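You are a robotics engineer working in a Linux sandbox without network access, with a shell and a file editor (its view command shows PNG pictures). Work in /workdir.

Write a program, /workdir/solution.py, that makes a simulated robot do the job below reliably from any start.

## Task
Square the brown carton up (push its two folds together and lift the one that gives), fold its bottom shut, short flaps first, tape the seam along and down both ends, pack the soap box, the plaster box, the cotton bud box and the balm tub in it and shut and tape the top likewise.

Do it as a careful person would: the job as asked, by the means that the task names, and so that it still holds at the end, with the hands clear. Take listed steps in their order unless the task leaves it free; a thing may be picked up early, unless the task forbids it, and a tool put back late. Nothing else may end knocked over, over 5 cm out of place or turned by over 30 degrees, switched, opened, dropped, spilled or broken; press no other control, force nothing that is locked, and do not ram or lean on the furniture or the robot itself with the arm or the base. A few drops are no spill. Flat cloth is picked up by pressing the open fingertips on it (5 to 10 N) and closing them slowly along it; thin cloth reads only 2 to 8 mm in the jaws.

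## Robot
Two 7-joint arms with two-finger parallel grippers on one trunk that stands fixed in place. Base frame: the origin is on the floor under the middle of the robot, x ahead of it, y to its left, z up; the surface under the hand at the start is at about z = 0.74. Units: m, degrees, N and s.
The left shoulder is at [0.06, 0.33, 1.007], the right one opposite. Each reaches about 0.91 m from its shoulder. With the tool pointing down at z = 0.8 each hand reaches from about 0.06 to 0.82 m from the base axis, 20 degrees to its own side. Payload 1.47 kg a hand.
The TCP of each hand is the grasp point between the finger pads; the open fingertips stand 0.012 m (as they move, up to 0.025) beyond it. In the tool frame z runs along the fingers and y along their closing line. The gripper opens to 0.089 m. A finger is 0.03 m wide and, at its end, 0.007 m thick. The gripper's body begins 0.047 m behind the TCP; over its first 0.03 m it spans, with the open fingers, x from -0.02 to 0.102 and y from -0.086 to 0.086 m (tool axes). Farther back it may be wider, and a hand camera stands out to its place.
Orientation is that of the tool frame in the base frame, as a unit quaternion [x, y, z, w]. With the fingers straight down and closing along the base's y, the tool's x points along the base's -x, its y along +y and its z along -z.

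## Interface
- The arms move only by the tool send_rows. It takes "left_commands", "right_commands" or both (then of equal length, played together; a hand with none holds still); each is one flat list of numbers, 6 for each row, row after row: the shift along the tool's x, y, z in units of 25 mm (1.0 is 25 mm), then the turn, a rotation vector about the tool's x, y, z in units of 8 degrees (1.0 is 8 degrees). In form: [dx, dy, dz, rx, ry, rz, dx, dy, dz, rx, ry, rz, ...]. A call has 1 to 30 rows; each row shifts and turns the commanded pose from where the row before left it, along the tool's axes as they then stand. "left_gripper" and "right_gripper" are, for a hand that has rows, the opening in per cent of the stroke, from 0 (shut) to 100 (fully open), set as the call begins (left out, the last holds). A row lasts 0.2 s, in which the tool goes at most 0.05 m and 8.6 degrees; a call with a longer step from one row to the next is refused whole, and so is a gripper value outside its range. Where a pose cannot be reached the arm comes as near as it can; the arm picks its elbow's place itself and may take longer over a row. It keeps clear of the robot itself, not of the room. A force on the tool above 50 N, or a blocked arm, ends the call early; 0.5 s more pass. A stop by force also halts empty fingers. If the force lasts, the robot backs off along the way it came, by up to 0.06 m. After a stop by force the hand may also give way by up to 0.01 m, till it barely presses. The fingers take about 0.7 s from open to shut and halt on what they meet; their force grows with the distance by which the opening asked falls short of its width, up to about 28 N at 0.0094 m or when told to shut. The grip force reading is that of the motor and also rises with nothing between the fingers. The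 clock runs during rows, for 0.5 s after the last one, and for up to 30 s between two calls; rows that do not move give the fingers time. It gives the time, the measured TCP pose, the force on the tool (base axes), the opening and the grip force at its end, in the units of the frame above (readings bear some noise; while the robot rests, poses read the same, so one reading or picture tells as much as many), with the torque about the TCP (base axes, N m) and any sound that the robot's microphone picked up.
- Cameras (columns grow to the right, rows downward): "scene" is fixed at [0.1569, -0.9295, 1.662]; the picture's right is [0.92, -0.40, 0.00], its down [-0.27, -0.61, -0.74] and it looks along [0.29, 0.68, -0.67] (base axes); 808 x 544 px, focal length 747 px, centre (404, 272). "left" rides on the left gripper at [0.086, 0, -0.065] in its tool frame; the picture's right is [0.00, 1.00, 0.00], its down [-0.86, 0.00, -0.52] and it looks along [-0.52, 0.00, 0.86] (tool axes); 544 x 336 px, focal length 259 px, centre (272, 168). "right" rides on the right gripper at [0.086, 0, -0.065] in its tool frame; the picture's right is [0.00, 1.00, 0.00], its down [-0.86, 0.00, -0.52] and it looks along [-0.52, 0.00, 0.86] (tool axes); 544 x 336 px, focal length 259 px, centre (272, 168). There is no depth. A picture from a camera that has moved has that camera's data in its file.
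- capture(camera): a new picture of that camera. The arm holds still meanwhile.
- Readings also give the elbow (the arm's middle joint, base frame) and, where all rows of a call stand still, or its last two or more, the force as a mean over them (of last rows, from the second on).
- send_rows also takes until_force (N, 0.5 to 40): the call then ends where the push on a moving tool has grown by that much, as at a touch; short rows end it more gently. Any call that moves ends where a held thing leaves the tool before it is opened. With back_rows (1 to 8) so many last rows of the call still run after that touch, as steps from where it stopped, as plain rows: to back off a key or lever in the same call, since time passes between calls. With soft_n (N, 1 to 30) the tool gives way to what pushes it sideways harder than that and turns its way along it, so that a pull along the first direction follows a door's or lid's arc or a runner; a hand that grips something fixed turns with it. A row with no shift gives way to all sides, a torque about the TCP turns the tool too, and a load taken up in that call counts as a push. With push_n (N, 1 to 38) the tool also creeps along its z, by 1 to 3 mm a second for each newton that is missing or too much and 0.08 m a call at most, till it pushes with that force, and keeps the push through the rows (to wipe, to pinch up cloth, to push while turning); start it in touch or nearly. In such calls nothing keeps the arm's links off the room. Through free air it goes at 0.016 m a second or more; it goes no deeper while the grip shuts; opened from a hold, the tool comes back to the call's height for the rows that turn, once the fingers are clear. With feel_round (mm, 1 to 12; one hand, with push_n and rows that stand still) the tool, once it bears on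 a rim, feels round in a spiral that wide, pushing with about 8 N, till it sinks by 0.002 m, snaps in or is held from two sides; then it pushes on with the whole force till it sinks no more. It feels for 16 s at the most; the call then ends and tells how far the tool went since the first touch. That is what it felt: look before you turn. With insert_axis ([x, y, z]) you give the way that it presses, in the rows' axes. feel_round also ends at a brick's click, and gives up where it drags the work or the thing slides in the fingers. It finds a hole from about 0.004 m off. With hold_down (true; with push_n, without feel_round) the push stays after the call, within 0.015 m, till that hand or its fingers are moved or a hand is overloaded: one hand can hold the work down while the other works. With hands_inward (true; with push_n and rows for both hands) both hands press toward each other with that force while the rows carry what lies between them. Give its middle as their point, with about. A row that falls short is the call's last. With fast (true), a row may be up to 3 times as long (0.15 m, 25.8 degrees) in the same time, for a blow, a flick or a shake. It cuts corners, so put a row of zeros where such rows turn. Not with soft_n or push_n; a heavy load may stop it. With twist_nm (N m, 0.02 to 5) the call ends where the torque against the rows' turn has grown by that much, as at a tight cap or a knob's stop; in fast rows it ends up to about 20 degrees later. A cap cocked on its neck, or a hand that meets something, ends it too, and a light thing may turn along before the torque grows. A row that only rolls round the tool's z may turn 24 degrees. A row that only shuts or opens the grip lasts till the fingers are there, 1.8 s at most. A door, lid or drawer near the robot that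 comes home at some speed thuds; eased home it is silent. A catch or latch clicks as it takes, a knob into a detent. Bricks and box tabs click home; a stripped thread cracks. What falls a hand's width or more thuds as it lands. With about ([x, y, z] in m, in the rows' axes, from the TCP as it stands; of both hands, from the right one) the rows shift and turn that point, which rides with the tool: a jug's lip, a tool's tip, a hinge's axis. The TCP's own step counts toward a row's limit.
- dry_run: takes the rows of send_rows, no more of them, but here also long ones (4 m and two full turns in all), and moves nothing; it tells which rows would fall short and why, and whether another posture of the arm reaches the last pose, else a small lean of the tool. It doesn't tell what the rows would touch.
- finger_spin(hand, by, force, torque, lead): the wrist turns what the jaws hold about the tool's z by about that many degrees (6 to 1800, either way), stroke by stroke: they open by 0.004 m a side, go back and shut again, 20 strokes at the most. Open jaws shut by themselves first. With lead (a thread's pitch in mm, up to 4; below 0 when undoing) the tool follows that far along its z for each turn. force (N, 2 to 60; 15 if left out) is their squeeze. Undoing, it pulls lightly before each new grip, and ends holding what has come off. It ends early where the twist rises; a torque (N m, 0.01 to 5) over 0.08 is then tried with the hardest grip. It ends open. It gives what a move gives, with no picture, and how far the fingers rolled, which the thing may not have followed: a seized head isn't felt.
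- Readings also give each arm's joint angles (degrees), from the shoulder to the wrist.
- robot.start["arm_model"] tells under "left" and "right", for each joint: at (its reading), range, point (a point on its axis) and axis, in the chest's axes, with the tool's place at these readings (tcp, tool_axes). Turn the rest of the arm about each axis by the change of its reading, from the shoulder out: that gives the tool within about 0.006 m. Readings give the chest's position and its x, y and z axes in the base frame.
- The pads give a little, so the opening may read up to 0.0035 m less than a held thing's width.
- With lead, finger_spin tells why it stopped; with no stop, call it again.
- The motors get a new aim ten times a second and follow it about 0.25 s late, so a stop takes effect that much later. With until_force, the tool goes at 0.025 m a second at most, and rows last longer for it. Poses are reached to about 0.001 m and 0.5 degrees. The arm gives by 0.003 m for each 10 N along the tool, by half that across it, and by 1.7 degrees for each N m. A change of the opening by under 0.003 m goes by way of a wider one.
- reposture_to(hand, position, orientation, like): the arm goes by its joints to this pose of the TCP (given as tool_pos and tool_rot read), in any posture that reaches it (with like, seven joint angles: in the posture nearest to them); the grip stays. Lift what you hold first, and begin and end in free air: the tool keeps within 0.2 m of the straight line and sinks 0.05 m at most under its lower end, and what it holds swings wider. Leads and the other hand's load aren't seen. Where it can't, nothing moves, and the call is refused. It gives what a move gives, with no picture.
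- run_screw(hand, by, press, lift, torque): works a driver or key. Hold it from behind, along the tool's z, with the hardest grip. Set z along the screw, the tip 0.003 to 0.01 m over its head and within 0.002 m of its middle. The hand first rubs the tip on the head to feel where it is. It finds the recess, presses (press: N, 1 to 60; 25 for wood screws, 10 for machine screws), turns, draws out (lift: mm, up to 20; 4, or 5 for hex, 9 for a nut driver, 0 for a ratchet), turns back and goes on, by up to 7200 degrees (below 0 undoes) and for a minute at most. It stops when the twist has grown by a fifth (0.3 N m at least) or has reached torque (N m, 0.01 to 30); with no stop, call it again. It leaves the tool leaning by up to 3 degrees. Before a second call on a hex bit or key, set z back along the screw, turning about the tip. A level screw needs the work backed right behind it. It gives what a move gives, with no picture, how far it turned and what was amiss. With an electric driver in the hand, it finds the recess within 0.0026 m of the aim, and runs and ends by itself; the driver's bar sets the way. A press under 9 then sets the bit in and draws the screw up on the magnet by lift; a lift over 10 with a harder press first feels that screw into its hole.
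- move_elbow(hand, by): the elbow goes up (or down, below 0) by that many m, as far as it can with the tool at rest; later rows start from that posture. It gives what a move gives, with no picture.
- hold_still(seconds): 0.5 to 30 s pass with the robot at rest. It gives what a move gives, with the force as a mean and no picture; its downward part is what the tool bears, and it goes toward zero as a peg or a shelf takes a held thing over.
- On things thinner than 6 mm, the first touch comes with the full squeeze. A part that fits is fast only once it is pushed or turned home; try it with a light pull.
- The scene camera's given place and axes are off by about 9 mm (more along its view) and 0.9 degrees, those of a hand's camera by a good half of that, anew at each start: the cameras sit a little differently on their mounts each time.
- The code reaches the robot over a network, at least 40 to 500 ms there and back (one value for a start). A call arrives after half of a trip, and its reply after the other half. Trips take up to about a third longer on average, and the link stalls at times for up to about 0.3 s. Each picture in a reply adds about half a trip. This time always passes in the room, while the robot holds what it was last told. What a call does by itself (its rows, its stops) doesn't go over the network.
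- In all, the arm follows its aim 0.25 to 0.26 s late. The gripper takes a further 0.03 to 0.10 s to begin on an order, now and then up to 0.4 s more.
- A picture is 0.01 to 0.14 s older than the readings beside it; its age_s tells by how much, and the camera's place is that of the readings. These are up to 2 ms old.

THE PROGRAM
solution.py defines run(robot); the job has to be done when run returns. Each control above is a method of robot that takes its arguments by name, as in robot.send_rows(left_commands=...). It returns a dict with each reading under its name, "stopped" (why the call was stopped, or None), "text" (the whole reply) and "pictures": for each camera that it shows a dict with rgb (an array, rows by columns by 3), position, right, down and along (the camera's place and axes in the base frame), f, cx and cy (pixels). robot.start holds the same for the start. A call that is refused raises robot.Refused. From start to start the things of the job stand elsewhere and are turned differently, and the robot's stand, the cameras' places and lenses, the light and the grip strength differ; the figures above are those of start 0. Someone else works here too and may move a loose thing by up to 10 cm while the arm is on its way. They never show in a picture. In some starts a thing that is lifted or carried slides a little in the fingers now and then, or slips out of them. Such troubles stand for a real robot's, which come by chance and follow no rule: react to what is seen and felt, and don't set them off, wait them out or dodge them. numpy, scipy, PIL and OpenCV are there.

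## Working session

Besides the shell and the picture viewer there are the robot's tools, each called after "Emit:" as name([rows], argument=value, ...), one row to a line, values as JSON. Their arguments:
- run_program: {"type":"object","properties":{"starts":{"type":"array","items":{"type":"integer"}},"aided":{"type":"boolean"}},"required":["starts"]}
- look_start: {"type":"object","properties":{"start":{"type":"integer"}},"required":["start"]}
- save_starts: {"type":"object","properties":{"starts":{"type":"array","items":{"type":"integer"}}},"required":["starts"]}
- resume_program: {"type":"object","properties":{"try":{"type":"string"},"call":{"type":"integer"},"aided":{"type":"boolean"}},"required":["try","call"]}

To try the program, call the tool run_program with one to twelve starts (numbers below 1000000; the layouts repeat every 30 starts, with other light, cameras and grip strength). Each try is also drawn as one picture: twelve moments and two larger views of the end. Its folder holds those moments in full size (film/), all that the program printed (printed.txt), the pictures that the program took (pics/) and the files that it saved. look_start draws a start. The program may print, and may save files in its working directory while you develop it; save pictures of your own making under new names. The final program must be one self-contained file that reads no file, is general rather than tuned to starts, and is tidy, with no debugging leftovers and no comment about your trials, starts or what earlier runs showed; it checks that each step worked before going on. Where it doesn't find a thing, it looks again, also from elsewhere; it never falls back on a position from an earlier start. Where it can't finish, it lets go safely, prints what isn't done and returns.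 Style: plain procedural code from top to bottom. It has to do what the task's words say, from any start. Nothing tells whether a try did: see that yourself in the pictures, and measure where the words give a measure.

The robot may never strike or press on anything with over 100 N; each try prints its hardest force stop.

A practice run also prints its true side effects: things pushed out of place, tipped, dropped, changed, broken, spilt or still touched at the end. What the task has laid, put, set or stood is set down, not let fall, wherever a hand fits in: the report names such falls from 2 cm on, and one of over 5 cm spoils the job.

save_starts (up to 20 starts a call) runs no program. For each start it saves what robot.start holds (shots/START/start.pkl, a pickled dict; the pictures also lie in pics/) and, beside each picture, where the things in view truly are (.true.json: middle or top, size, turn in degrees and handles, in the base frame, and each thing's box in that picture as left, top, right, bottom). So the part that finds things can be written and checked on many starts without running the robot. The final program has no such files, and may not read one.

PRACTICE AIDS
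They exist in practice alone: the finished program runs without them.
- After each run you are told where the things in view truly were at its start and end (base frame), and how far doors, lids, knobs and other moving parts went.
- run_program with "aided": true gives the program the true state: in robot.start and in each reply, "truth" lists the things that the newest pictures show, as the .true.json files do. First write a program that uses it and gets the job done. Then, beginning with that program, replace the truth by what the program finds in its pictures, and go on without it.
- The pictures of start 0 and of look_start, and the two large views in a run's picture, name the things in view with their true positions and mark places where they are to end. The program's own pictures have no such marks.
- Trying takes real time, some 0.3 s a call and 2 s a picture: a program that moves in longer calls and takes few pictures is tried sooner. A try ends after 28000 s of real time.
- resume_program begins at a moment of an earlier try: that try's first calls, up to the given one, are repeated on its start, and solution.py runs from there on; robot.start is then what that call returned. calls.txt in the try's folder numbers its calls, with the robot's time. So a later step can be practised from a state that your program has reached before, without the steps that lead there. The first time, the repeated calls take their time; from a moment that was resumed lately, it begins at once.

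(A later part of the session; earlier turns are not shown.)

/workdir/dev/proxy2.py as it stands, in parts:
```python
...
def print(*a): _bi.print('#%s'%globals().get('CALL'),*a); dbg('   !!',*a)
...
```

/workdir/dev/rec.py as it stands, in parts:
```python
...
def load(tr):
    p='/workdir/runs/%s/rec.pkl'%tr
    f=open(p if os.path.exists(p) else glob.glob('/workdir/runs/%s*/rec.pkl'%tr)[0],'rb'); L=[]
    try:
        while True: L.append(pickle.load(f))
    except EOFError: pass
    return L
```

View /workdir/runs/072_start207/film.png

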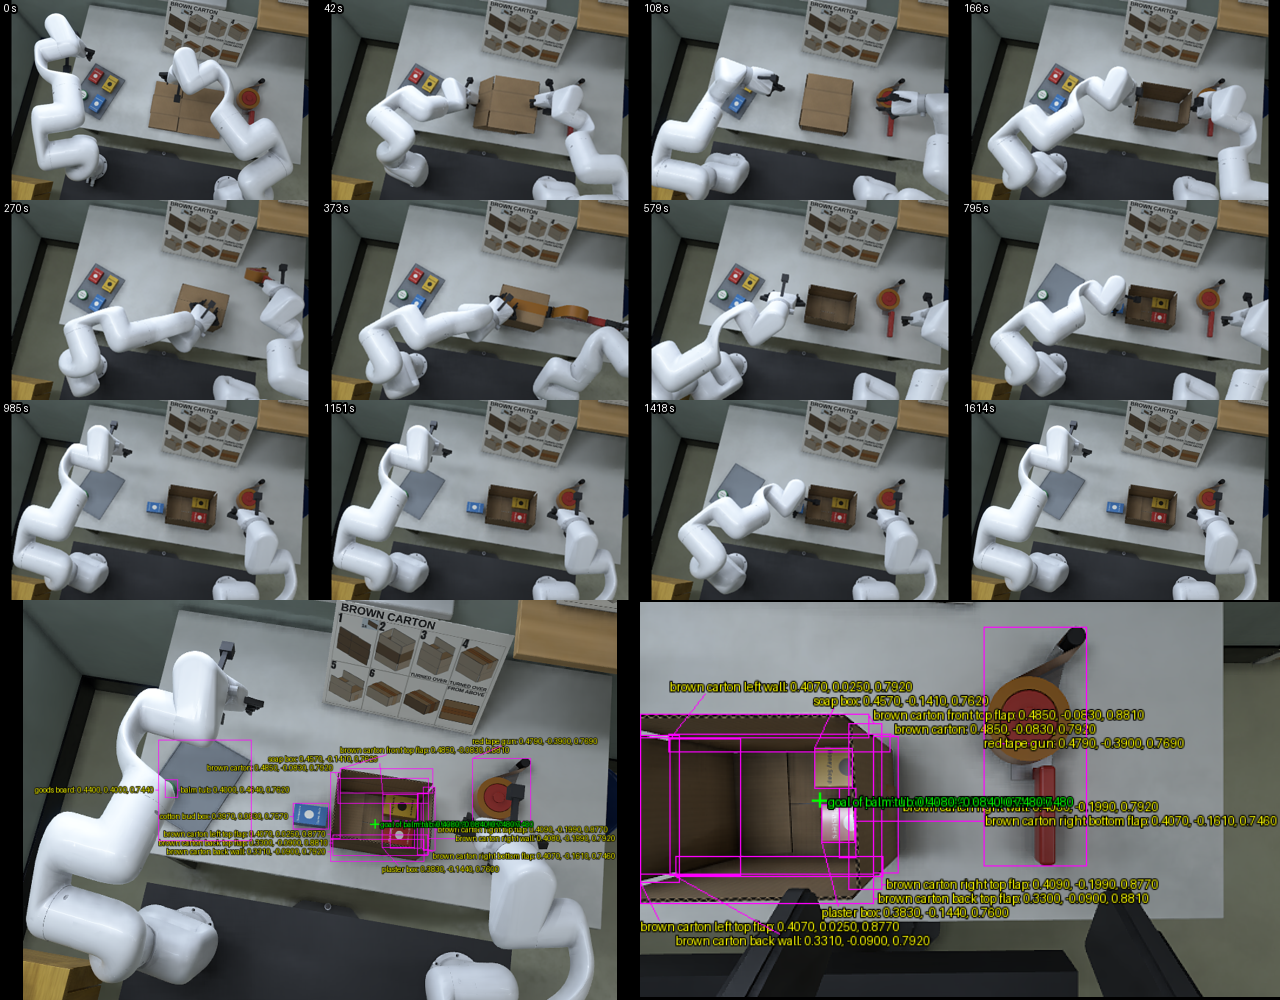

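View /workdir/runs/072_start211/film.png

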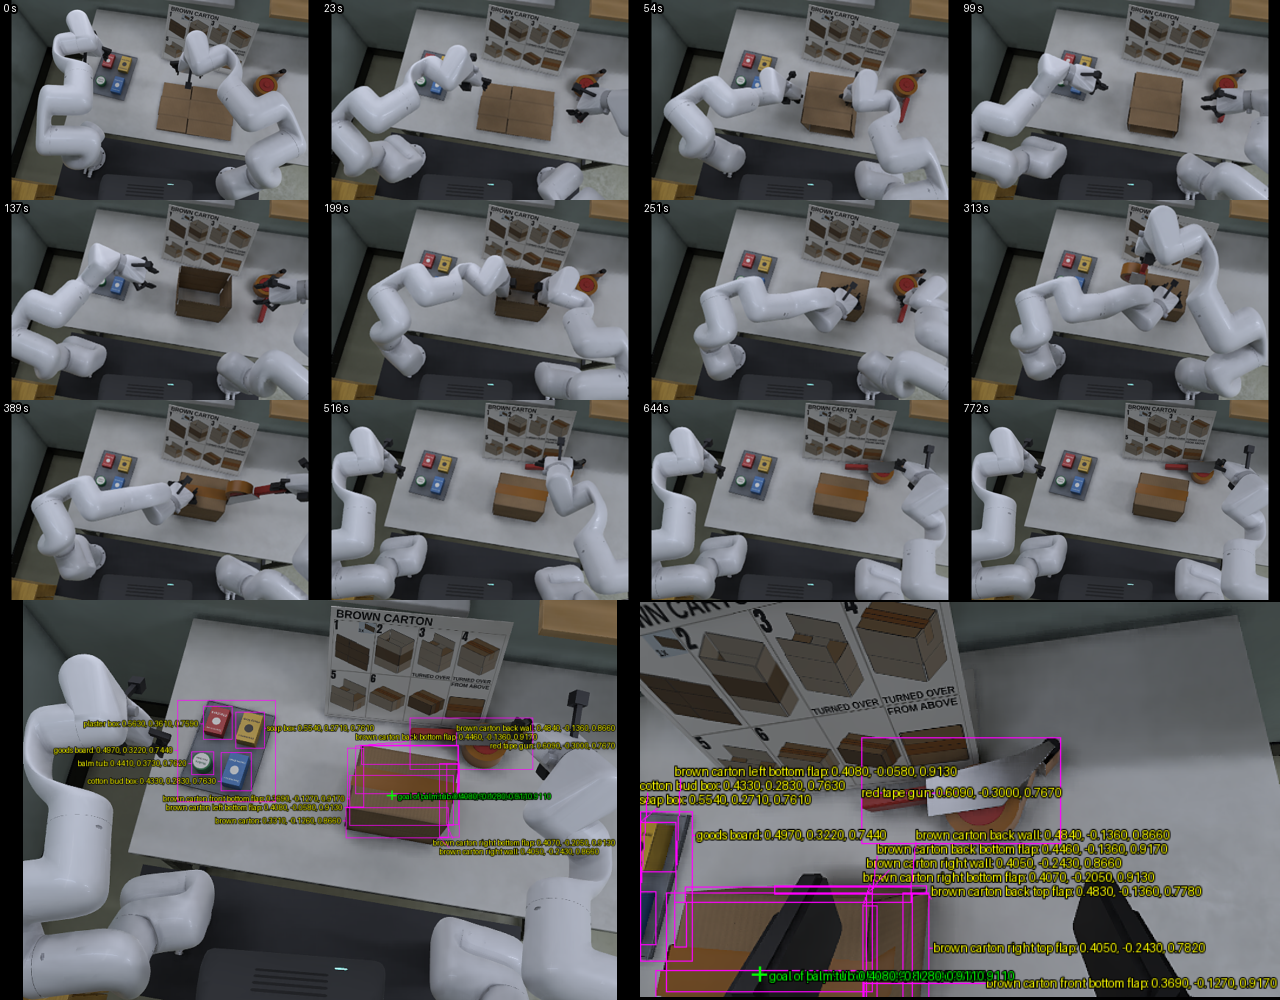

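```bash
cd /workdir && grep -n "^def " src/a_base.py src/b_see.py src/c_steps.py | awk -F: '{printf "%s:%s %s\n",$1,$2,$3}' | sed 's/src\///; s/def //' | cut -c1-110 | tr '\n' ';' | fold -w 4000
```

```text
a_base.py:62 sin(a);a_base.py:66 cos(a);a_base.py:70 norm(v);a_base.py:74 unit(v);a_base.py:78 turn(axis, angle);a_base.py:84 rotvec(axes);a_base.py:88 tool_axes(z, x);a_base.py:94 closing_along(y, z);a_base.py:98 heading(axes);a_base.py:102 tip_length(width);a_base.py:106 place(point, axes, offset);a_base.py:111 shifted(pose, by);a_base.py:115 camera_pose(target, along, distance, down);a_base.py:124 shoulder(hand);a_base.py:128 forward(hand, joints);a_base.py:143 solve(hand, pose, joints);a_base.py:155 posture(hand, pose, wrist);a_base.py:174 reading(hand, name);a_base.py:178 measured(hand);a_base.py:182 between(a, b, count);a_base.py:188 commands(start, path);a_base.py:195 note(reply);a_base.py:201 play(paths, widths=None, **options);a_base.py:241 go(targets, step=0.04, spin=8.0, rows=1, widths=None, **options);a_base.py:248 sweep(poses_at, values, widths=None, **options);a_base.py:254 span(a, b, step);a_base.py:258 shift(hand, by, **options);a_base.py:262 grip(hand, width);a_base.py:266 wait(seconds);a_base.py:270 swing(hand, pose, wrist);a_base.py:287 off_shelf(pose);a_base.py:293 rise(hands=HANDS, height=1.0);a_base.py:306 release(hand, width);a_base.py:311 advance(hand, pose, move=go, **options);a_base.py:317 touch(targets, force=8, **options);b_see.py:6 slab(origin, *edges);b_see.py:10 drum(middle, radius, half);b_see.py:15 carton_shape(box);b_see.py:32 gun_shape(gun, names=("handle", "roll", "roller"));b_see.py:40 gun_seen(view, names, gun);b_see.py:50 good_shape(name, good);b_see.py:56 nudge_pose(pose, by);b_see.py:60 upper_end(box);b_see.py:64 folded(box, *angles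);b_see.py:69 nudge_box(box, by);b_see.py:79 photo(hand);b_see.py:92 coloured(view, name);b_see.py:97 evidence(own, unknown=False);b_see.py:102 camera(view);b_see.py:108 project(view, points);b_see.py:114 blobs(view, mask, height);b_see.py:122 silhouette(view, parts);b_see.py:129 outline(view, parts);b_see.py:149 edges(field, at, normals, reach);b_see.py:161 fit(sights, nudge, guess, spread);b_see.py:193 locate(sights, nudge, guesses, spread, least);b_see.py:207 carton_sights(views);b_see.py:212 carton_in(views, boxes, least, reach=0.12);b_see.py:219 see_carton(hands, others=());b_see.py:229 calibrate(views, box);b_see.py:241 far_flap_down(view, box);b_see.py:249 taped(view, box);b_see.py:266 resting(view, mask, shape, anchor, tilts, floor);b_see.py:276 leeway(views);b_see.py:281 gun_in(views, guesses);b_see.py:296 gun_guesses(view, tilts, floor=TABLE);b_see.py:300 held(seat);b_see.py:306 see_held_gun();b_see.py:324 good_evidence(view, name);b_see.py:332 good_in(views, name, floor=TRAY_TOP, tilts=(np.eye(3), turn(Y, 90), turn(X, 90)));c_steps.py:3 approach_carton(poses_at, wrist=None, widths=None, others=());c_steps.py:18 look_down(hand, x, y, height=0.45, lean=0);c_steps.py:26 survey();c_steps.py:45 front_wall(box);c_steps.py:51 pressed_together(u, least);c_steps.py:55 square_up();c_steps.py:113 at_ends(point, u, tilt, reach);c_steps.py:120 over_ends(box);c_steps.py:124 work_spot(stance);c_steps.py:131 in_place(box);c_steps.py:135 approach_work(*arguments, **options);c_steps.py:142 carry_carton(tilt, end_tilt, stance);c_steps.py:175 fold_short_flaps();c_steps.py:204 from_near(box);c_steps.py:210 on_seam(box, s, lift);c_steps.py:215 fold_long_flaps();c_steps.py:254 check_hold();c_steps.py:265 about_nose(gun, angle, lean, lift=0.0, at=GUN_GRIP);c_steps.py:273 level(gun);c_steps.py:278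 lift_gun(gun);c_steps.py:306 pinched();c_steps.py:311 check_seat();c_steps.py:318 take_gun();c_steps.py:327 return_gun();c_steps.py:350 at_home(gun);c_steps.py:354 gun_at(box, s, height, lean, aside=0.0);c_steps.py:362 roller_state(box, lean);c_steps.py:377 roll(box, state, by, angle, push, lean=None);c_steps.py:398 bring_gun(box);c_steps.py:411 tape_seam();c_steps.py:474 shut_and_tape();c_steps.py:492 find_good(name);c_steps.py:503 between_fingers(name);c_steps.py:508 over_good(name, good, lift);c_steps.py:516 handy(name, good);c_steps.py:522 in_carton(good);c_steps.py:527 take_
good(name);c_steps.py:560 inside(box, end, aside, lift, lean=0.0, pitch=6.0, along=0.05);c_steps.py:567 free_quarters();c_steps.py:572 put_in(name, end, side);c_steps.py:603 leave_carton(box, end);c_steps.py:609 push_to_wall(name, end, good);c_steps.py:622 pack(name);
```

```bash
cd /workdir && awk '/^def find_good/,/^# -----.*putting/' src/c_steps.py | head -200; grep -n "def handy" src/*.py
```

```text
def find_good(name):
    """Look for one of the goods to the left of the carton, from one place after another."""
    x, y = S["work"][0] + 0.08, S["box"]["mid"][1] + 0.37
    for ahead, aside, lean in ((0, 0, 18), (0.1, 0, 0), (-0.1, 0, 18), (0, -0.15, 10)):
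        good = good_in([look_down("left", x + ahead, y + aside, 0.42, lean)], name)
        if good:
            return good
    S["astray"] = name
    raise Trouble("the %s is not to be seen" % name)


def between_fingers(name):
    """The point of the left hand, level with its fingertips, that is on the upright axis of a held good."""
    return np.array([0 if name == "balm tub" else -OFF_MIDDLE, 0, tip_length(GOODS[name][0])])


def over_good(name, good, lift):
    """The left hand across the width of one of the goods, with the camera away from the arm and without a half turn of the wrist."""
    along = X if name == "balm tub" else good[1][:, 1]
    along = along * np.sign(along @ (good[0] - shoulder("left") + 0.4 * S["left"][1][:, 0]))
    point = np.array([good[0][0], good[0][1], TRAY_TOP + 0.009 + lift])
    return {"left": place(point, tool_axes(-Z, along), between_fingers(name))}


def handy(name, good):
    """Whether one of the goods lies flat to the left of the carton, with room for the hand."""
    flat = good[1][2, 2] > cos(12) and good[0][2] < TABLE + 0.036
    return flat and good[0][1] > S["box"]["mid"][1] + HALF_L and room([over_good(name, good, 0)["left"]], GOODS[name][0] + 0.022) > 0.004


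def in_carton(good):
    at = good[0] - S["box"]["mid"]
    return abs(at @ S["box"]["u"]) < HALF_L and abs(at @ S["box"]["v"]) < HALF_W and at[2] < 0.02


def take_good(name):
    """Grip one of the goods and lift it."""
    width = GOODS[name][0]
    good = find_good(name)
    for _ in range(7):
        if not handy(name, good):
            S["astray"] = name
            raise Trouble("the %s does not lie ready to be gripped" % name)
        go(over_good(name, good, 0.12), widths={"left": width + 0.022})
        go(over_good(name, good, 0.07), step=0.03)
        guess, good = good, good_in([photo("left")], name)
        if good is None or norm((good[0] - guess[0])[:2]) > 0.015:
            good = good or find_good(name)
        elif go(over_good(name, good, 0.04), until_force=6) and go(over_good(name, good, 0), until_force=6):
            break
        else:
            # A finger stands on a neighbour: slide it into the gap, and widen the gap to both sides.
            shift("left", -Z * 0.003, rows=3)
            closing = S["left"][1][:, 1]
            side = closing * np.sign(np.cross(Z, reading("left", "moment")) @ closing)
            shift("left", -0.024 * side, step=0.003)
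            shift("left", 0.024 * side, step=0.003)
            shift("left", Z * 0.03, step=0.01)
    else:
        raise Trouble("the fingers find no room beside the " + name)
    grip("left", width - 0.008)
    if abs(reading("left", "width") - width) > 0.0045:
        grip("left", width + 0.022)
        raise Trouble("the fingers did not get the " + name)
    S["astray"], S["holding"]["left"] = name, (width - 0.006, S["left"])
    go(over_good(name, good, 0.08), step=0.02)


def inside(box, end, aside, lift, lean=0.0, pitch=6.0, along=0.05):
    """The left hand in one half of the carton, with its fingertips at a lift over the floor and its camera toward the other half."""
    u, v = end * box["u"], box["v"]
    point = box["mid"] * [1, 1, 0] + along * u + aside * v + Z * (CARTON_FLOOR + lift)
    return place(point, tool_axes(sin(pitch) * u + sin(lean) * v - cos(lean) * Z, -u), [0, 0, tip_length(0.05)])


def free_quarters():
    """The quarters of the carton's floor that are still empty, each as an end and a side, the far side first."""
    return [quarter for quarter in product((-1, 1), (1, -1)) if quarter not in S["packed"].values()]


def put_in(name, end, side):
    """Carry one of the goods into a quarter of the carton and set it on the floor."""
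    take_good(name)
    x, y = S["left"][0][:2]
    go({"left": (np.array([max(x - 0.04, min(x, S["work"][0])), y, 0.98]), S["left"][1])}, step=0.03)
    halfway = turn(Z, (heading(S["left"][1]) - 90 * end) / 2) @ X
    go({"left": (np.array([S["work"][0], S["box"]["mid"][1] + 0.2, 1.0]), tool_axes(-Z, halfway))}, step=0.03, spin=6)
    box = approach_work(lambda b: {"left": inside(b, end, 0, 0.215, 0, 0), "right": over_ends(b)["right"]})
    tips, holding = S["left"][0] + S["left"][1] @ between_fingers(name), S["holding"]["left"]
    good = good_in(S["views"][:1], name, tips[2] - 0.009, [np.eye(3)])
    if good and norm((good[0] - tips)[:2]) > 0.011:
        raise Trouble("the %s sits off its place in the fingers" % name)
    # The hand is nearly as wide as the carton: it leans, so that its knuckles pass the flaps' edges one after the other.
    lean = 16 * side
    for aside, lift in ((0.028, 0.19), (0.029, 0.104), (0.016, 0.096), (0.016, 0.075)):
        advance("left", inside(box, end, aside * side, lift, lean), touch, force=7, spin=3)
    for along, aside, spare in ((0.05, 0.025, 0.008), (0.056, 0.025, 0.012), (0.056, 0.029, 0.015)):
        above, low, down = ({"left": inside(box, end, aside * side, lift, lean, along=along)} for lift in (0.062, 0.028, 0.01))
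        go(above, step=0.006, spin=3)
        if go(low, until_force=7):
            go(down, step=0.004, until_force=3)
            release("left", GOODS[name][0] + spare)
            go(above, step=0.008)
            go({"left": inside(box, end, 0, 0.06)}, rows=8, widths={"left": 0})
            if reading("left", "width") < 0.01:
                S["packed"][name] = (end, side)
                return leave_carton(box, end)
            S["holding"]["left"] = holding
    raise Trouble("the %s does not come to lie on the carton's floor" % name)


def leave_carton(box, end):
    go({"left": inside(box, end, 0, 0.085)}, step=0.015)
    go({"left": inside(box, end, 0, 0.215)}, step=0.025)
    S["way out"]["left"] = []


def push_to_wall(name, end, good):
    """Push one of the goods to the carton's far wall with the shut fingers."""
    box = S["box"]
    aside = ((good_shape(name, good)[0] - box["mid"]) @ box["v"]).min() - 0.021
    aside, lean = max(aside, -0.05), np.interp(aside, [-0.05, -0.03], [-26, -11])
    for lift in (0.1, 0.06):
        advance("left", inside(box, end, 0, lift), touch, force=7)
    go({"left": inside(box, end, aside, 0.05, lean)}, step=0.008, spin=3)
    if go({"left": inside(box, end, aside, 0.012, lean)}, until_force=7):
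        go({"left": inside(box, end, 0.062 - GOODS[name][0], 0.012, 4)}, step=0.004, spin=3)
    leave_carton(box, end)


def pack(name):
    """Put one of the goods into the carton. One on the far side is then pushed to the wall, to leave room for the fingers."""
    if name not in S["packed"]:
        put_in(name, *free_quarters()[0])
    end, side = S["packed"][name]
    for pushes_left in (3, 2, 1, 0):
        box = approach_work(lambda b: {"left": inside(b, end, 0, 0.215), "right": over_ends(b)["right"]}, widths={"left": 0})
        good = good_in(S["views"][:1], name, CARTON_FLOOR)
        if good is None or not in_carton(good):
            S["astray"] = name
            raise Trouble("the %s is not seen in the carton" % name)
        S["astray"] = None
        if side < 0 or (good[0] - box["mid"]) @ box["v"] > 0.039 or not pushes_left:
            return
        push_to_wall(name, end, good)
src/c_steps.py:516:def handy(name, good):
```

```bash
cd /workdir && ls runs/072_start207 | head; ls runs/072_start207/pics | wc -l; sed -n 395,520p runs/072_start207/calls.txt | cut -c1-170
```

```text
calls.txt
film
film.png
pics
printed.txt
solution.py
450
395 796.9 s send_rows
396 797.1 s capture
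397 799.9 s send_rows
398 802.0 s reposture_to
399 803.9 s send_rows
400 804.1 s capture
401 808.3 s send_rows
402 809.4 s send_rows
403 809.6 s capture
404 811.7 s send_rows
405 814.6 s reposture_to
406 816.3 s send_rows
407 816.5 s capture
408 819.8 s send_rows
409 821.7 s send_rows
410 821.9 s capture
411 824.6 s send_rows
412 826.8 s reposture_to
413 828.5 s send_rows
414 828.7 s capture
415 832.0 s send_rows
416 833.1 s send_rows
417 833.4 s capture
418 835.4 s send_rows
419 837.6 s reposture_to
420 839.2 s send_rows
421 839.5 s capture
422 842.8 s send_rows
423 843.9 s send_rows
424 844.1 s capture
425 846.3 s send_rows
426 848.5 s reposture_to
427 850.3 s send_rows
428 850.5 s capture
429 853.9 s send_rows
430 855.0 s send_rows
431 855.2 s capture
432 857.5 s send_rows
433 859.6 s reposture_to
434 861.3 s send_rows
435 861.5 s capture
436 865.6 s send_rows
437 866.7 s send_rows
438 866.9 s capture
439 869.0 s send_rows
440 871.9 s reposture_to
441 874.0 s send_rows
442 874.2 s capture
443 876.6 s reposture_to
444 878.1 s send_rows
445 878.3 s capture
446 879.9 s reposture_to
447 881.4 s send_rows
448 881.6 s capture
449 887.1 s reposture_to
450 888.6 s send_rows
451 888.8 s capture
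452 892.3 s send_rows
453 893.4 s send_rows
454 893.6 s capture
455 895.6 s send_rows
456 897.8 s reposture_to
457 899.5 s send_rows
458 899.7 s capture
459 903.8 s send_rows
460 904.9 s send_rows
461 905.1 s capture
462 907.1 s send_rows
463 910.0 s reposture_to
464 911.7 s send_rows
465 911.9 s capture
466 916.0 s send_rows
467 917.1 s send_rows
468 917.4 s capture
469 919.6 s send_rows
470 922.5 s reposture_to
471 924.2 s send_rows
472 924.4 s capture
473 928.6 s send_rows
474 929.8 s send_rows
475 930.0 s capture
476 932.1 s send_rows
477 935.0 s reposture_to
478 936.6 s send_rows
479 936.9 s capture
480 940.9 s send_rows
481 942.2 s send_rows
482 942.4 s capture
483 945.2 s send_rows
484 947.5 s reposture_to
485 949.2 s send_rows
486 949.4 s capture
487 952.8 s send_rows
488 953.9 s send_rows
489 954.1 s capture
490 956.1 s send_rows
491 958.3 s reposture_to
492 960.0 s send_rows
493 960.2 s capture
494 964.4 s send_rows
495 965.5 s send_rows
496 965.7 s capture
497 967.7 s send_rows
498 969.9 s reposture_to
499 971.6 s send_rows
500 971.8 s capture
501 974.0 s reposture_to
502 975.5 s send_rows
503 975.7 s capture
504 976.8 s reposture_to
505 978.3 s send_rows
506 978.5 s capture
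507 984.6 s reposture_to
508 986.1 s send_rows
509 986.3 s capture
510 990.5 s send_rows
511 991.6 s send_rows
512 991.8 s capture
513 993.8 s send_rows
514 996.7 s reposture_to
515 998.4 s send_rows
516 998.6 s capture
517 1002.7 s send_rows
518 1004.0 s send_rows
519 1004.1 s capture
520 1006.2 s send_rows
```

```bash
cd /workdir && sed -n 170,325p src/a_base.py; sed -n 262,345p src/b_see.py
```

```text
# ---------------------------------------------------------------- moving

def reading(hand, name):
    return np.array(S["now"][hand + "_" + name], float)


def measured(hand):
    return reading(hand, "tool_pos"), Rotation.from_quat(reading(hand, "tool_rot")).as_matrix()


def between(a, b, count):
    spin = rotvec(a[1].T @ b[1])
    return [(a[0] + (b[0] - a[0]) * k, a[1] @ Rotation.from_rotvec(spin * k).as_matrix())
            for k in np.linspace(0, 1, count + 1)[1:]]


def commands(start, path):
    rows = []
    for a, b in zip([start] + path, path):
        rows += [*(a[1].T @ (b[0] - a[0]) / 0.025), *(np.degrees(rotvec(a[1].T @ b[1])) / 8)]
    return [float(x) for x in rows]


def note(reply):
    S["now"] = reply
    for line in re.findall(r"heard:(.*)", reply["text"]):
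        S["heard"] += re.findall(r"[a-z]+", line)


def play(paths, widths=None, **options):
    """Run the hands along their lists of poses. Returns False where a touch ended the move."""
    count = len(next(iter(paths.values())))
    while count:
        call = dict(options)
        before = {hand: measured(hand) for hand in HANDS}
        for hand, path in paths.items():
            call[hand + "_commands"] = commands(S[hand], path[:30])
            S[hand] = path[:30][-1]
            if widths and hand in widths:
                call[hand + "_gripper"] = float(np.clip(100 * widths[hand] / STROKE, 0, 100))
        note(S["robot"].send_rows(**call))
        stopped, short = S["now"]["stopped"], "out of reach" in S["now"]["text"]
        if stopped or short:
            for hand in HANDS:
                if hand in paths:
                    S[hand] = measured(hand)
                elif stopped and "measured one" in stopped:
                    # A stop also takes the push off a hand that stands still.
                    note(S["robot"].send_rows(**{hand + "_commands": commands(before[hand], between(before[hand], S[hand], 2))}))
        for hand, (least, _) in list(S["holding"].items()):
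            if reading(hand, "width") < least:
                del S["holding"][hand]
                raise Trouble("a thing slipped out of the %s hand" % hand)
        if short:
            raise Trouble("a pose is out of reach")
        if stopped and "as was asked" in stopped:
            return False
        if stopped and "left the tool" not in stopped:
            raise Trouble("the arm met something")
        if stopped:
            # Fingers that merely lift off a surface stop the call too: go on from where the hands are.
            row = int(re.search(r"row (\d+)", stopped).group(1)) - 1
            paths = {hand: between(S[hand], path[min(row, count - 1)], 3) + path[row + 1:] for hand, path in paths.items()}
        else:
            paths = {hand: path[30:] for hand, path in paths.items()}
        count = len(next(iter(paths.values())))
    return True


def go(targets, step=0.04, spin=8.0, rows=1, widths=None, **options):
    """Move the hands straight to their poses, by at most step and spin a row."""
    for hand, (position, axes) in targets.items():
        rows = max(rows, norm(position - S[hand][0]) / step, np.degrees(norm(rotvec(S[hand][1].T @ axes))) / spin)
    return play({hand: between(S[hand], pose, int(np.ceil(rows))) for hand, pose in targets.items()}, widths, **options)


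def sweep(poses_at, values, widths=None, **options):
    """Move through poses_at(value), one row for each value."""
    stations = [poses_at(value) for value in values]
    return play({hand: [poses[hand] for poses in stations] for hand in stations[0]}, widths, **options)


def span(a, b, step):
    return np.linspace(a, b, int(abs(b - a) / step) + 2)[1:]


def shift(hand, by, **options):
    return go({hand: shifted(S[hand], by)}, **options)


def grip(hand, width):
    go({hand: S[hand]}, rows=4, widths={hand: width})


def wait(seconds):
    note(S["robot"].hold_still(seconds=seconds))


def swing(hand, pose, wrist):
    """Take an empty hand through free air to a pose, in the posture that the wrist angles pick."""
    start, goal = reading(hand, "joint angles"), posture(hand, pose, wrist)
    lowest = min(S[hand][0][2], pose[0][2])
    for k in np.linspace(0, 1, int(np.abs(goal - start).max() / 70) + 2)[1:]:
        joints = start + (goal - start) * k
        position, axes = pose if k == 1 else forward(hand, joints)[:2]
        position = np.maximum(position, [-1, -1, lowest])
        joints = solve(hand, (position, axes), joints)
        note(S["robot"].reposture_to(hand=hand, position=position.tolist(), like=joints.tolist(),
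                                     orientation=Rotation.from_matrix(axes).as_quat().tolist()))
        if S["now"]["stopped"]:
            S[hand] = measured(hand)
            raise Trouble("the arm met something")
        S[hand] = (position, axes)


def off_shelf(pose):
    """A pose drawn back till the wrist can rise past the edge of the shelf."""
    ahead, aside, _ = pose[0] - WRIST * pose[1][:, 2] - S["shelf"]
    return shifted(pose, -X * (ahead + 0.07)) if ahead > -0.07 and aside < 0.07 else pose


def rise(hands=HANDS, height=1.0):
    """Lift the hands to a height where they clear all things on the table, and draw in one that would get out of reach."""
    low = {}
    for hand in [hand for hand in hands if S[hand][0][2] < height - 0.005]:
        if off_shelf(S[hand]) is not S[hand]:
            go({hand: off_shelf(S[hand])}, step=0.02)
        position, axes = shifted(S[hand], Z * (height - S[hand][0][2]))
        arm = position - WRIST * axes[:, 2] - shoulder(hand)
        low[hand] = (position - unit(arm * [1, 1, 0]) * 1.2 * max(0, norm(arm) - 0.69), axes)
    if low:
        go(low, step=0.03)


def release(hand, width):
    del S["holding"][hand]
    grip(hand, width)


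def advance(hand, pose, move=go, **options):
    """Move into a narrow place, and keep the way back out of it."""
    S["way out"][hand].append(S[hand])
    move({hand: pose}, **options)


def touch(targets, force=8, **options):
    """Move where nothing should be in the way, and stop where something is."""
    if not go(targets, until_force=force, **options):
        raise Trouble("a hand met something on its way")


            return False
    return True


def resting(view, mask, shape, anchor, tilts, floor):
    """Poses of a thing at each tilt and any heading, with its lowest point on the floor and its anchor on a patch of the mask."""
    poses = []
    for axes in tilts:
        height = floor - np.vstack(shape((0, axes)))[:, 2].min() + axes[2] @ anchor
        for spot, yaw in product(blobs(view, mask, height), range(0, 360, 20)):
            poses.append((spot - turn(Z, yaw) @ axes @ anchor, turn(Z, yaw) @ axes))
    return poses


def leeway(views):
    """How far a fit may move a thing. Only several views tell its height and tilt."""
    return [0.02, 0.02, 0.0025, 1.2, 1.2, 15] if len(views) == 1 else [0.02, 0.02, 0.015, 15, 15, 15]


def gun_in(views, guesses):
    """The tape gun near one of the guesses."""
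    sights = []
    for view in views:
        red, card, carton = coloured(view, "red"), coloured(view, "card"), silhouette(view, carton_shape(S["box"]))
        sights += [(view, evidence(red, view["black"]), partial(gun_seen, view, ["handle"])),
                   (view, evidence(red | card & ~carton, view["black"] | card), partial(gun_seen, view, ["handle", "roll", "roller"]))]
    gun = locate(sights, nudge_pose, guesses, leeway(views), 35 * len(views))
    if gun and len(views) > 1:
        # Rolled over about the line from its handle to its hub, the gun has nearly the same outline.
        axes = gun[1] @ turn(GUN_HUB - GUN_GRIP, 180)
        gun = locate(sights, nudge_pose, [gun, (gun[0] + (gun[1] - axes) @ GUN_HUB, axes)], leeway(views), 35 * len(views))
    return gun


def gun_guesses(view, tilts, floor=TABLE):
    return resting(view, coloured(view, "red"), gun_shape, GUN_GRIP, tilts, floor)


def held(seat):
    """The gun's pose in tool axes, for the place of its grip and three angles."""
    axes = turn(Z, seat[4]) @ turn(X, seat[5]) @ turn(Y, -seat[3]) @ np.diag([1.0, -1, -1])
    return seat[:3] - axes @ GUN_GRIP, axes


def see_held_gun():
    """Find how the gun sits in the right hand's fingers. Returns whether it was seen."""
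    view, hand = photo("right"), measured("right")
    red, tape, black = coloured(view, "red"), coloured(view, "tape"), view["black"]

    def sight(field, *names):
        return view, field, lambda seat: gun_shape((hand[0] + hand[1] @ held(seat)[0], hand[1] @ held(seat)[1]), names)

    # The roll's face mirrors the room at this angle, so its rim is told by its shade and not by its colour.
    sights = [sight(evidence(red, black), "handle"), sight(evidence(tape, black | red), "roll"), sight(evidence(black, tape | red), "roller"),
              sight(evidence(tape | red | (view["shade"] > 0.45)), "handle", "roll")]
    guesses = [np.array([x, 0, z, tilt, 0, 0]) for x, z, tilt in product((-0.018, -0.008, 0.002), (0.015, 0.03, 0.045), range(72, 115, 4))]
    seat = locate(sights, np.add, guesses, [0.008, 0.001, 0.008, 5, 1, 0.7], 25)
    if seat is not None:
        S["held"] = held(seat)
    return seat is not None


def good_evidence(view, name):
    mask = cv2.morphologyEx(coloured(view, name).astype(np.uint8), cv2.MORPH_CLOSE, np.ones((3, 3)))
    for contour in cv2.findContours(mask, cv2.RETR_EXTERNAL, cv2.CHAIN_APPROX_SIMPLE)[0]:
        cv2.fillConvexPoly(mask, cv2.convexHull(contour), 1)
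    fingers = view["black"] & (np.arange(len(mask)) > 190)[:, None]
    return evidence((mask > 0) & ~fingers, fingers)


def good_in(views, name, floor=TRAY_TOP, tilts=(np.eye(3), turn(Y, 90), turn(X, 90))):
    """One of the goods, resting at about the floor's height with one of the tilts."""
    sights = [(view, good_evidence(view, name), lambda good: good_shape(name, good)) for view in views]
    guesses = resting(views[0], sights[0][1] > 0, sights[0][2], np.zeros(3), tilts, floor)
    return locate(sights, nudge_pose, [good for good in guesses if good[1][1].sum() > 0], leeway(views), 14 * len(views))
```

```bash
cd /workdir && ls runs/072_start207/pics | grep png | awk -F_ '{printf "%s_%s ",$1,substr($2,1,1)}' | cut -c1-1500; cat dev/pics.py
```

```text
000_l 000_r 000_s 006_r 011_l 014_l 015_r 020_l 021_r 052_l 053_r 056_l 057_r 063_l 064_r 074_l 075_r 089_l 090_r 100_l 101_r 107_l 108_r 120_r 124_r 128_r 137_r 144_r 211_r 219_r 227_l 228_r 233_l 234_r 243_l 244_r 249_l 250_r 259_l 260_r 265_l 268_l 282_l 287_r 292_l 294_l 309_l 312_r 316_l 318_l 321_l 324_l 333_l 334_r 349_l 350_r 359_l 360_r 365_l 369_l 377_l 378_r 393_l 394_r 399_l 402_l 417_l 421_r 425_l 427_l 429_l 431_l 433_l 435_l 438_l 442_l 446_l 449_l 453_l 456_l 460_l 463_l 468_l 471_l 475_l 478_l 482_l 485_l 489_l 492_l 495_r 499_l 502_l 506_l 509_l 513_l 516_l 520_l 523_l 528_l 531_l 535_l 538_l 542_l 545_l 549_l 552_l 555_r 559_l 562_l 566_l 569_l 573_l 576_l 580_l 583_l 587_l 591_l 595_l 598_l 602_l 605_l 609_l 612_l 615_r 618_l 621_l 626_l 629_l 633_l 636_l 640_l 643_l 647_l 650_l 654_l 657_l 662_l 665_l 669_l 672_l 675_r 678_l 681_l 685_l 688_l 692_l 695_l 699_l 703_l 707_l 710_l 714_l 717_l 721_l 724_l 728_l 731_l 734_r 737_l 740_l 745_l 748_l 752_l 755_l 759_l 762_l 766_l 769_l 773_l 776_l 780_l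 783_l 787_l 791_l 794_r 797_l 800_l 804_l 807_l 811_l 814_l 818_l 821_l 825_l 828_l 832_l 835_l 840_l 843_l 847_l 850_l 853_r 856_l 859_l 863_l 866_l 870_l 873_l 877_l 880_l 884_l 888_l 892_l 895_l 899_l 902_l 906_l 909_l 912_r 915_l 918_l 922_l 925_l 929_l 932_l 936_l 940_l 944_l 947_l 951_l 954_l 958_l 961_l 965_l 
# pics.py try cols n1,n2,...: montage of a try's own pictures
import sys,glob
from PIL import Image, ImageDraw
d=glob.glob('/workdir/runs/%s*'%sys.argv[1])[0]; c=int(sys.argv[2]); F=[f for n in sys.argv[3].split(',') for f in sorted(glob.glob(d+'/pics/%03d_*.png'%int(n)))]
w=min(544,1400//c); h=w*336//544; M=Image.new('RGB',(c*w,-(-len(F)//c)*h))
for i,f in enumerate(F):
    im=Image.open(f).convert('RGB').resize((w,h),Image.LANCZOS); ImageDraw.Draw(im).text((2,2),f.split('/')[-1],fill=(0,0,255)); M.paste(im,(i%c*w,i//c*h))
M.save('/workdir/tmp/m.png')
```

```bash
cd /workdir && python dev/pics.py 072_start207 4 399,402,417,425,427,429,431,433,435,438,442,446,449,453,456,460
```

```text
(no output)
```

View /workdir/tmp/m.png

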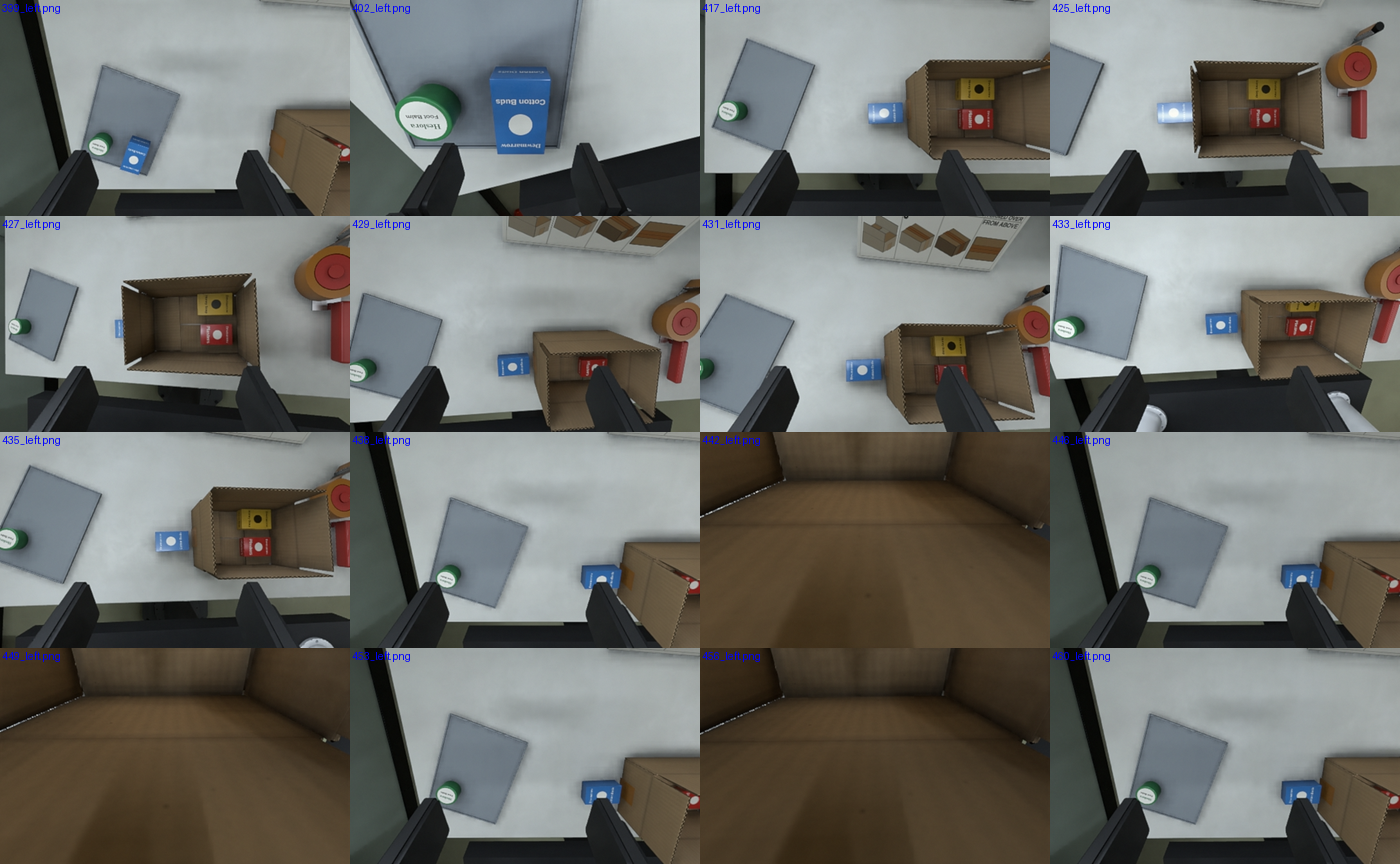

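```bash
cd /workdir && cat dev/stray.py; sed -n 1,45p src/c_steps.py; sed -n 6,56p src/b_see.py
```

```text
# stray.py: kinematic trial of the recoveries for many fallen poses
import sys,time; sys.argv,args=['x'],sys.argv[1:]
exec(open('/workdir/dev/fake.py').read().split("if __name__")[0])
S=G['S']; X,Y,Z=np.eye(3); turn=G['turn']
class Stop(Exception): pass
def trial(c,stance,name,pose):
    setup(c); r=Fake(c,8); S.clear()
    S.update({"robot": r, "now": r.start, "heard": [], "white": {}, "holding": {}, "way out": {h: [] for h in G['HANDS']},"astray": name, "stance": stance, "rolled": False, "strips": [], "packed": {}})
    S.update({h:G['measured'](h) for h in G['HANDS']}); x,y=c
    S.update(work=A([max(0.405, x - 0.087), max(-0.135, y - 0.155), .74]), leaflet=A([x + 0.185, y - 0.05, .74]),shelf=A([x+.19,y-.235,1.245]),home=(A([x+.06,y-.41,.769]),turn(Z,5)))
    mid=G['work_spot'](stance)+Z*G['MIDDLE'][stance]; S['box']=dict(mid=mid,u=Y,v=X,angle=90.,stance=stance,bottom=A([90.]*4) if stance=='upright' else A([86,86,53,53.]),top=A([86,86,53,53.]) if stance=='upright' and name=='tape gun' else np.zeros(4))
    thing=(A([mid[0]+pose[0][0],mid[1]+pose[0][1],pose[0][2]]),pose[1])
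    parts=G['gun_shape'](thing) if name=='tape gun' else G['good_shape'](name,thing)
    P=np.vstack(parts); P=np.vstack([P]+[(p+p.mean(0))/2 for p in parts]); at=P-mid
    if G['distances'](P).min()<.002 or ((abs(at[:,0])<.08)&(abs(at[:,1])<.115)).any() or thing[0][0]<c[0]-.16: return None
    n=[0]; did=[]
    def find_stray(hand,nm,near):
        n[0]+=1
        if n[0]>1: raise Stop()
        G['photo']=lambda h:0; G['gun_guesses']=lambda *a:[]; G['gun_in']=lambda *a:thing; G['good_in']=lambda *a:thing
        t=O['find_stray'](hand,nm,thing[0]); G['good_in']=lambda *a:None; return t
    G['find_stray']=find_stray; G['good_in']=lambda *a:None
    def seize(hand,point,closings,width,*how):
        G['reading']=lambda h,nm: width if nm=='width' else O['reading'](h,nm)
        ok=O['seize'](hand,point,closings,width,*how)
        if ok: did.append('seize')
        return ok
    def shove(*a): did.append('shove'); p=S[a[0]][0]; return O['shove'](*a)
    G['seize'],G['shove']=seize,shove
    try: (G['fetch_gun'](mid) if name=='tape gun' else G['fetch_good'](name,mid)); did.append('handy')
    except Stop: pass
    except G['Trouble'] as t: did.append('FAIL '+str(t)[:30])
    return ' '.join(did),' '.join(str(k)[-24:]+':'+','.join('%s=%d'%x for x in v.items()) for k,v in r.bad.items())
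O={k:G[k] for k in ('seize','shove','reading','find_stray')}
rng=np.random.default_rng(int(args[1])); k=0
while k<int(args[2]):
    c=(rng.choice([.371,.421,.471,.521,.571]),rng.choice([-.055,-.005,.045])); yaw=rng.uniform(-180,180)
    if args[0]=='gun':
        name='tape gun'; stance=rng.choice(['bottom up','upright']); kind=rng.choice(['up','down','rollup','rolldown'],p=[.4,.3,.15,.15]); p=[rng.uniform(-.05,.25),rng.uniform(-.42,.25)]
        if rng.random()<.7: yaw=rng.choice([-90,90,0])+rng.normal(0,25)
        R={'up':np.eye(3),'down':turn(X,180),'rollup':turn(Y,-22)@turn(X,-90),'rolldown':turn(Y,-7)@turn(X,90)}[kind]; z={'up':.769,'down':.769,'rollup':.789,'rolldown':.785}[kind]
    else:
        name=rng.choice(list(G['GOODS'])); stance='upright'; kind=rng.choice(['flat','edge','end'],p=[.5,.3,.2]); p=[rng.uniform(-.1,.2),rng.uniform(-.1,.25)]
        R={'flat':np.eye(3),'edge':turn(Y,90),'end':turn(X,90)}[kind]; z=.74+np.abs(R[2])@G['GOODS'][name]/2
    t0=time.time(); o=trial(c,stance,name,([*p,z],turn(Z,yaw)@R))
    if o: k+=1; print('c%.2f,%.2f %s %s %s at %.2f,%.2f y%.0f: %s | %s (%.0fs)'%(*c,stance[:2],name[:4],kind,*p,yaw,*o,time.time()-t0),flush=True)
# ---------------------------------------------------------------- the carton

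def approach_carton(poses_at, wrist=None, widths=None, others=()):
    """Bring the hands to poses over the carton and look, till the carton stays where it was seen."""
    for _ in range(4):
        box = S["box"]
        if wrist:
            rise()
            for hand, pose in poses_at(box).items():
                swing(hand, shifted(pose, Z * max(0, 1.0 - pose[0][2])), wrist)
        go(poses_at(box), rows=4, widths=widths)
        wrist, seen = None, see_carton(poses_at(box), others)
        if norm(seen["mid"] - box["mid"]) < 0.025 and seen["u"] @ box["u"] > cos(8):
            return seen
    raise Trouble("the carton does not stay in its place")


def look_down(hand, x, y, height=0.45, lean=0):
    """A view of a place on the table from high above, with the fingers open."""
    rise([hand])
    swing(hand, camera_pose(np.array([x, y, TABLE]), turn(Y, lean) @ -Z, height, -X), CAMERA_FAR)
    grip(hand, STROKE)
    return photo(hand)


def survey():
    """Find the flat carton, learn from it how the cameras sit, and pick the place to work at."""
    for x in (0.47, 0.56, 0.42):
        S["mount"] = {hand: np.zeros(6) for hand in HANDS}
        views = [look_down("right", x, -0.17), look_down("left", x, 0.26)]
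        flat = {"u": Y, "v": X, "angle": 2.0, "stance": "lying", "bottom": np.zeros(4), "top": np.zeros(4)}
        box = carton_in(views[:1], [{**flat, "mid": spot} for spot in blobs(views[0], coloured(views[0], "card"), TABLE + 0.007)], 42, 0.03)
        if box:
            go({hand: camera_pose(box["mid"] + 0.17 * side * Y, -Z, 0.38, turn(Z, -70 * side) @ -X) for hand, side in SIDES.items()})
            box = calibrate(views + [photo(hand) for hand in HANDS], box)
        if box:
            x, y = front_wall(box)[:2]
            S.update(box=box, work=np.array([max(0.405, x - 0.087), max(-0.135, y - 0.155), TABLE]))
            S.update(leaflet=np.array([x + 0.185, y - 0.05, TABLE]), shelf=np.array([x + 0.19, y - 0.235, 1.245]))
            S["home"] = (np.array([x + 0.08, y - 0.40, TABLE + GUN_HALF]), np.eye(3))
            return
    raise Trouble("the flat carton is not to be seen")


def front_wall(box):
def slab(origin, *edges):
    return origin + np.array(list(product((0, 1), repeat=3))) @ np.array(edges)


def drum(middle, radius, half):
    ring = middle + radius * np.column_stack([cos(np.arange(0, 360, 15)), sin(np.arange(0, 360, 15)), np.zeros(24)])
    return np.vstack([ring - Z * half, ring + Z * half])


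def carton_shape(box):
    """The four walls, then the bottom's and the top's flaps, each in the order left, right, front, back."""
    u, angle = box["u"], box["angle"]
    roll = turn(u, STANCES[box["stance"]])
    up, back = roll @ box["v"], roll @ Z
    across, left = sin(angle) * back - cos(angle) * u, sin(angle) * u + cos(angle) * back
    walls = [(0.11 * u, 0.075 * across, left, 0.047), (-0.11 * u, 0.075 * across, -left, 0.047),
             (-0.075 * across, 0.11 * u, -back, 0.051), (0.075 * across, 0.11 * u, back, 0.051)]
    parts = [slab(box["mid"] + at - half - 0.0505 * up, 2 * half, 0.101 * up, 0.003 * out) for at, half, out, _ in walls]
    for end, flaps in ((-up, box["bottom"]), (up, box["top"])):
        for (at, half, out, hinge), fold in zip(walls, flaps):
            half, face = half - 0.004 * unit(half), cos(fold) * out + sin(fold) * end
            corner = box["mid"] + at + hinge * end + 0.0015 * (out - face) - half
            parts.append(slab(corner, 2 * half, FLAP * (cos(fold) * end - sin(fold) * out), 0.003 * face))
    return parts


def gun_shape(gun, names=("handle", "roll", "roller")):
    """The named parts of the tape gun."""
    if "gun parts" not in S:
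        handle = [slab([-0.1525, -0.0275, -0.0155] + 0.003 * (1 - e), *np.diag([0.129, 0.021, 0.031] - 0.006 * (1 - e))) for e in np.eye(3)]
        S["gun parts"] = {"handle": np.vstack(handle), "roll": drum(GUN_HUB, 0.054, 0.025), "roller": drum(ROLLER, ROLLER_R, 0.028)}
    return [gun[0] + S["gun parts"][name] @ gun[1].T for name in names]


def gun_seen(view, names, gun):
    """The named parts of the tape gun, less what its side plate hides of them in a view."""
    eye = (view["position"] - gun[0]) @ gun[1]
    if unit(eye)[2] > -0.6:
        return gun_shape(gun, names)
    bare = {"handle": (-1, [-0.038, 1, 1]), "roll": ([-1, 0.024, -1], 1), "roller": (-1, 1)}
    shadows = [eye + (part - eye) * (eye[2] + GUN_HALF) / (eye[2] - part[:, 2:]) for part in gun_shape((0, np.eye(3)), names)]
    return [gun[0] + np.clip(shadow, *bare[name]) @ gun[1].T for name, shadow in zip(names, shadows)]


def good_shape(name, good):
    size = np.array(GOODS[name])
    part = drum(np.zeros(3), size[0] / 2, size[2] / 2) if name == "balm tub" else slab(-size / 2, *np.diag(size))
    return [good[0] + part @ good[1].T]


def nudge_pose(pose, by):
```

```bash
cd /workdir && ls runs/072_start211/pics | grep png | awk -F_ '{printf "%s_%s ",$1,substr($2,1,1)}' | cut -c1-900; echo; sed -n 195,250p runs/072_start211/calls.txt | awk '{printf "%s:%s:%s ",$1,$2,substr($4,1,4)}'; cat runs/072_start211/pics/000_left.json | head -c 700
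```

```text
000_l 000_r 000_s 007_r 014_l 016_l 017_r 022_l 023_r 056_l 057_r 063_l 064_r 074_l 075_r 089_l 090_r 100_l 101_r 107_l 108_r 120_r 124_r 128_r 137_r 144_r 213_l 217_r 222_r 224_r 228_r 230_r 234_l 237_r 243_r 245_r 247_r 249_r 254_l 257_r 262_r 264_r 267_r 269_r 273_l 276_r 282_r 284_r 286_r 288_r 293_l 296_r 301_r 303_r 305_r 307_r 312_l 315_r 320_r 322_r 324_r 327_r 331_l 334_r 339_r 341_r 344_r 346_r 350_l 353_r 358_r 360_r 363_r 365_r 369_l 372_r 377_r 379_r 382_r 384_r 

195:436.6:capt 196:446.4:repo 197:448.2:repo 198:449.7:send 199:450.0:capt 200:451.7:repo 201:453.2:send 202:453.4:capt 203:458.6:repo 204:460.3:repo 205:461.7:send 206:463.6:repo 207:463.8:capt 208:465.9:repo 209:466.0:capt 210:474.5:repo 211:474.7:capt 212:477.1:repo 213:477.3:capt 214:486.9:repo 215:488.6:repo 216:490.1:send 217:490.3:capt 218:492.1:repo 219:493.6:send 220:493.8:capt 221:499.3:repo 222:500.9:repo 223:502.4:send 224:504.9:repo 225:505.1:capt 226:507.8:repo 227:507.9:capt 228:516.4:repo 229:516.5:capt 230:518.9:repo 231:519.1:capt 232:529.0:repo 233:530.6:repo 234:532.1:send 235:532.3:capt 236:533.9:repo 237:535.4:send 238:535.6:capt 239:540.8:repo 240:542.4:repo 241:543.9:send 242:546.3:repo 243:546.5:capt 244:548.5:repo 245:548.9:capt 246:556.8:repo 247:557.0:capt 248:560.2:repo 249:560.3:capt 250:570.7:repo {"position": [0.3836, 0.3541, 1.0627], "right": [-0.0014, 1.0, -0.0005], "down": [0.8552, 0.0015, 0.5182], "along": [0.5182, 0.0003, -0.8552], "f": 259.4, "cx": 272.0, "cy": 168.0, "age_s": 0.054}
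```

```bash
cd /workdir && python - <<'E'
import glob,json,re,numpy as np
rows=[]
for d in sorted(glob.glob('shots/*')):
    T={}
    for f in glob.glob(d+'/pics/*.true.json'):
        j=json.load(open(f)); j=j if isinstance(j,list) else j.get('things',j)
        for t in j: T[t['name']]=t
    if 'leaflet' in T:
        c=T.get('brown carton') or T.get('brown carton front top flap') or T.get('brown carton left wall')
        print(d,c['name'],c.get('middle'),{k:v for k,v in T['leaflet'].items() if k not in('box','name')})
E
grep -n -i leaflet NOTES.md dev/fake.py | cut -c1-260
```

```text
shots/1 brown carton None {'centre': [0.705, -0.127, 0.873], 'size': [0.42, 0.193, 0.265], 'yaw': -95.0, 'tilt': 0, 'foot_top_z': [0.74, 1.005]}
shots/10 brown carton None {'centre': [0.718, -0.075, 0.873], 'size': [0.42, 0.193, 0.265], 'yaw': -81.0, 'tilt': 0, 'foot_top_z': [0.74, 1.005]}
shots/17 brown carton None {'centre': [0.837, -0.014, 0.873], 'size': [0.42, 0.193, 0.265], 'yaw': -98.0, 'tilt': 0, 'foot_top_z': [0.74, 1.005]}
shots/20 brown carton None {'centre': [0.876, -0.118, 0.873], 'size': [0.42, 0.193, 0.265], 'yaw': -100.0, 'tilt': 0, 'foot_top_z': [0.74, 1.005]}
shots/26 brown carton None {'centre': [0.72, -0.122, 0.873], 'size': [0.42, 0.193, 0.265], 'yaw': -89.0, 'tilt': 0, 'foot_top_z': [0.74, 1.005]}
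shots/28 brown carton None {'centre': [0.711, -0.072, 0.873], 'size': [0.42, 0.193, 0.265], 'yaw': -88.0, 'tilt': 0, 'foot_top_z': [0.74, 1.005]}
shots/29 brown carton None {'centre': [0.85, -0.054, 0.873], 'size': [0.42, 0.193, 0.265], 'yaw': -74.0, 'tilt': 0, 'foot_top_z': [0.74, 1.005]}
shots/3 brown carton None {'centre': [0.736, -0.127, 0.873], 'size': [0.42, 0.193, 0.265], 'yaw': -97.0, 'tilt': 0, 'foot_top_z': [0.74, 1.005]}
shots/8 brown carton None {'centre': [0.713, -0.127, 0.873], 'size': [0.42, 0.193, 0.265], 'yaw': -87.0, 'tilt': 0, 'foot_top_z': [0.74, 1.005]}
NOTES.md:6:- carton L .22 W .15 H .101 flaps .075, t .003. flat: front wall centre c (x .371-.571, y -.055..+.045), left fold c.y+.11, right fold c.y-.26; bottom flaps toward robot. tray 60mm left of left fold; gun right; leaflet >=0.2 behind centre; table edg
dev/fake.py:12:        s.obs={k:v for k,v in K.room(c).items() if k in('cab','basket','shelf','leaflet','stand')}; s.thr=thr; s.bad={}; s.t=0; s.calls=0
```

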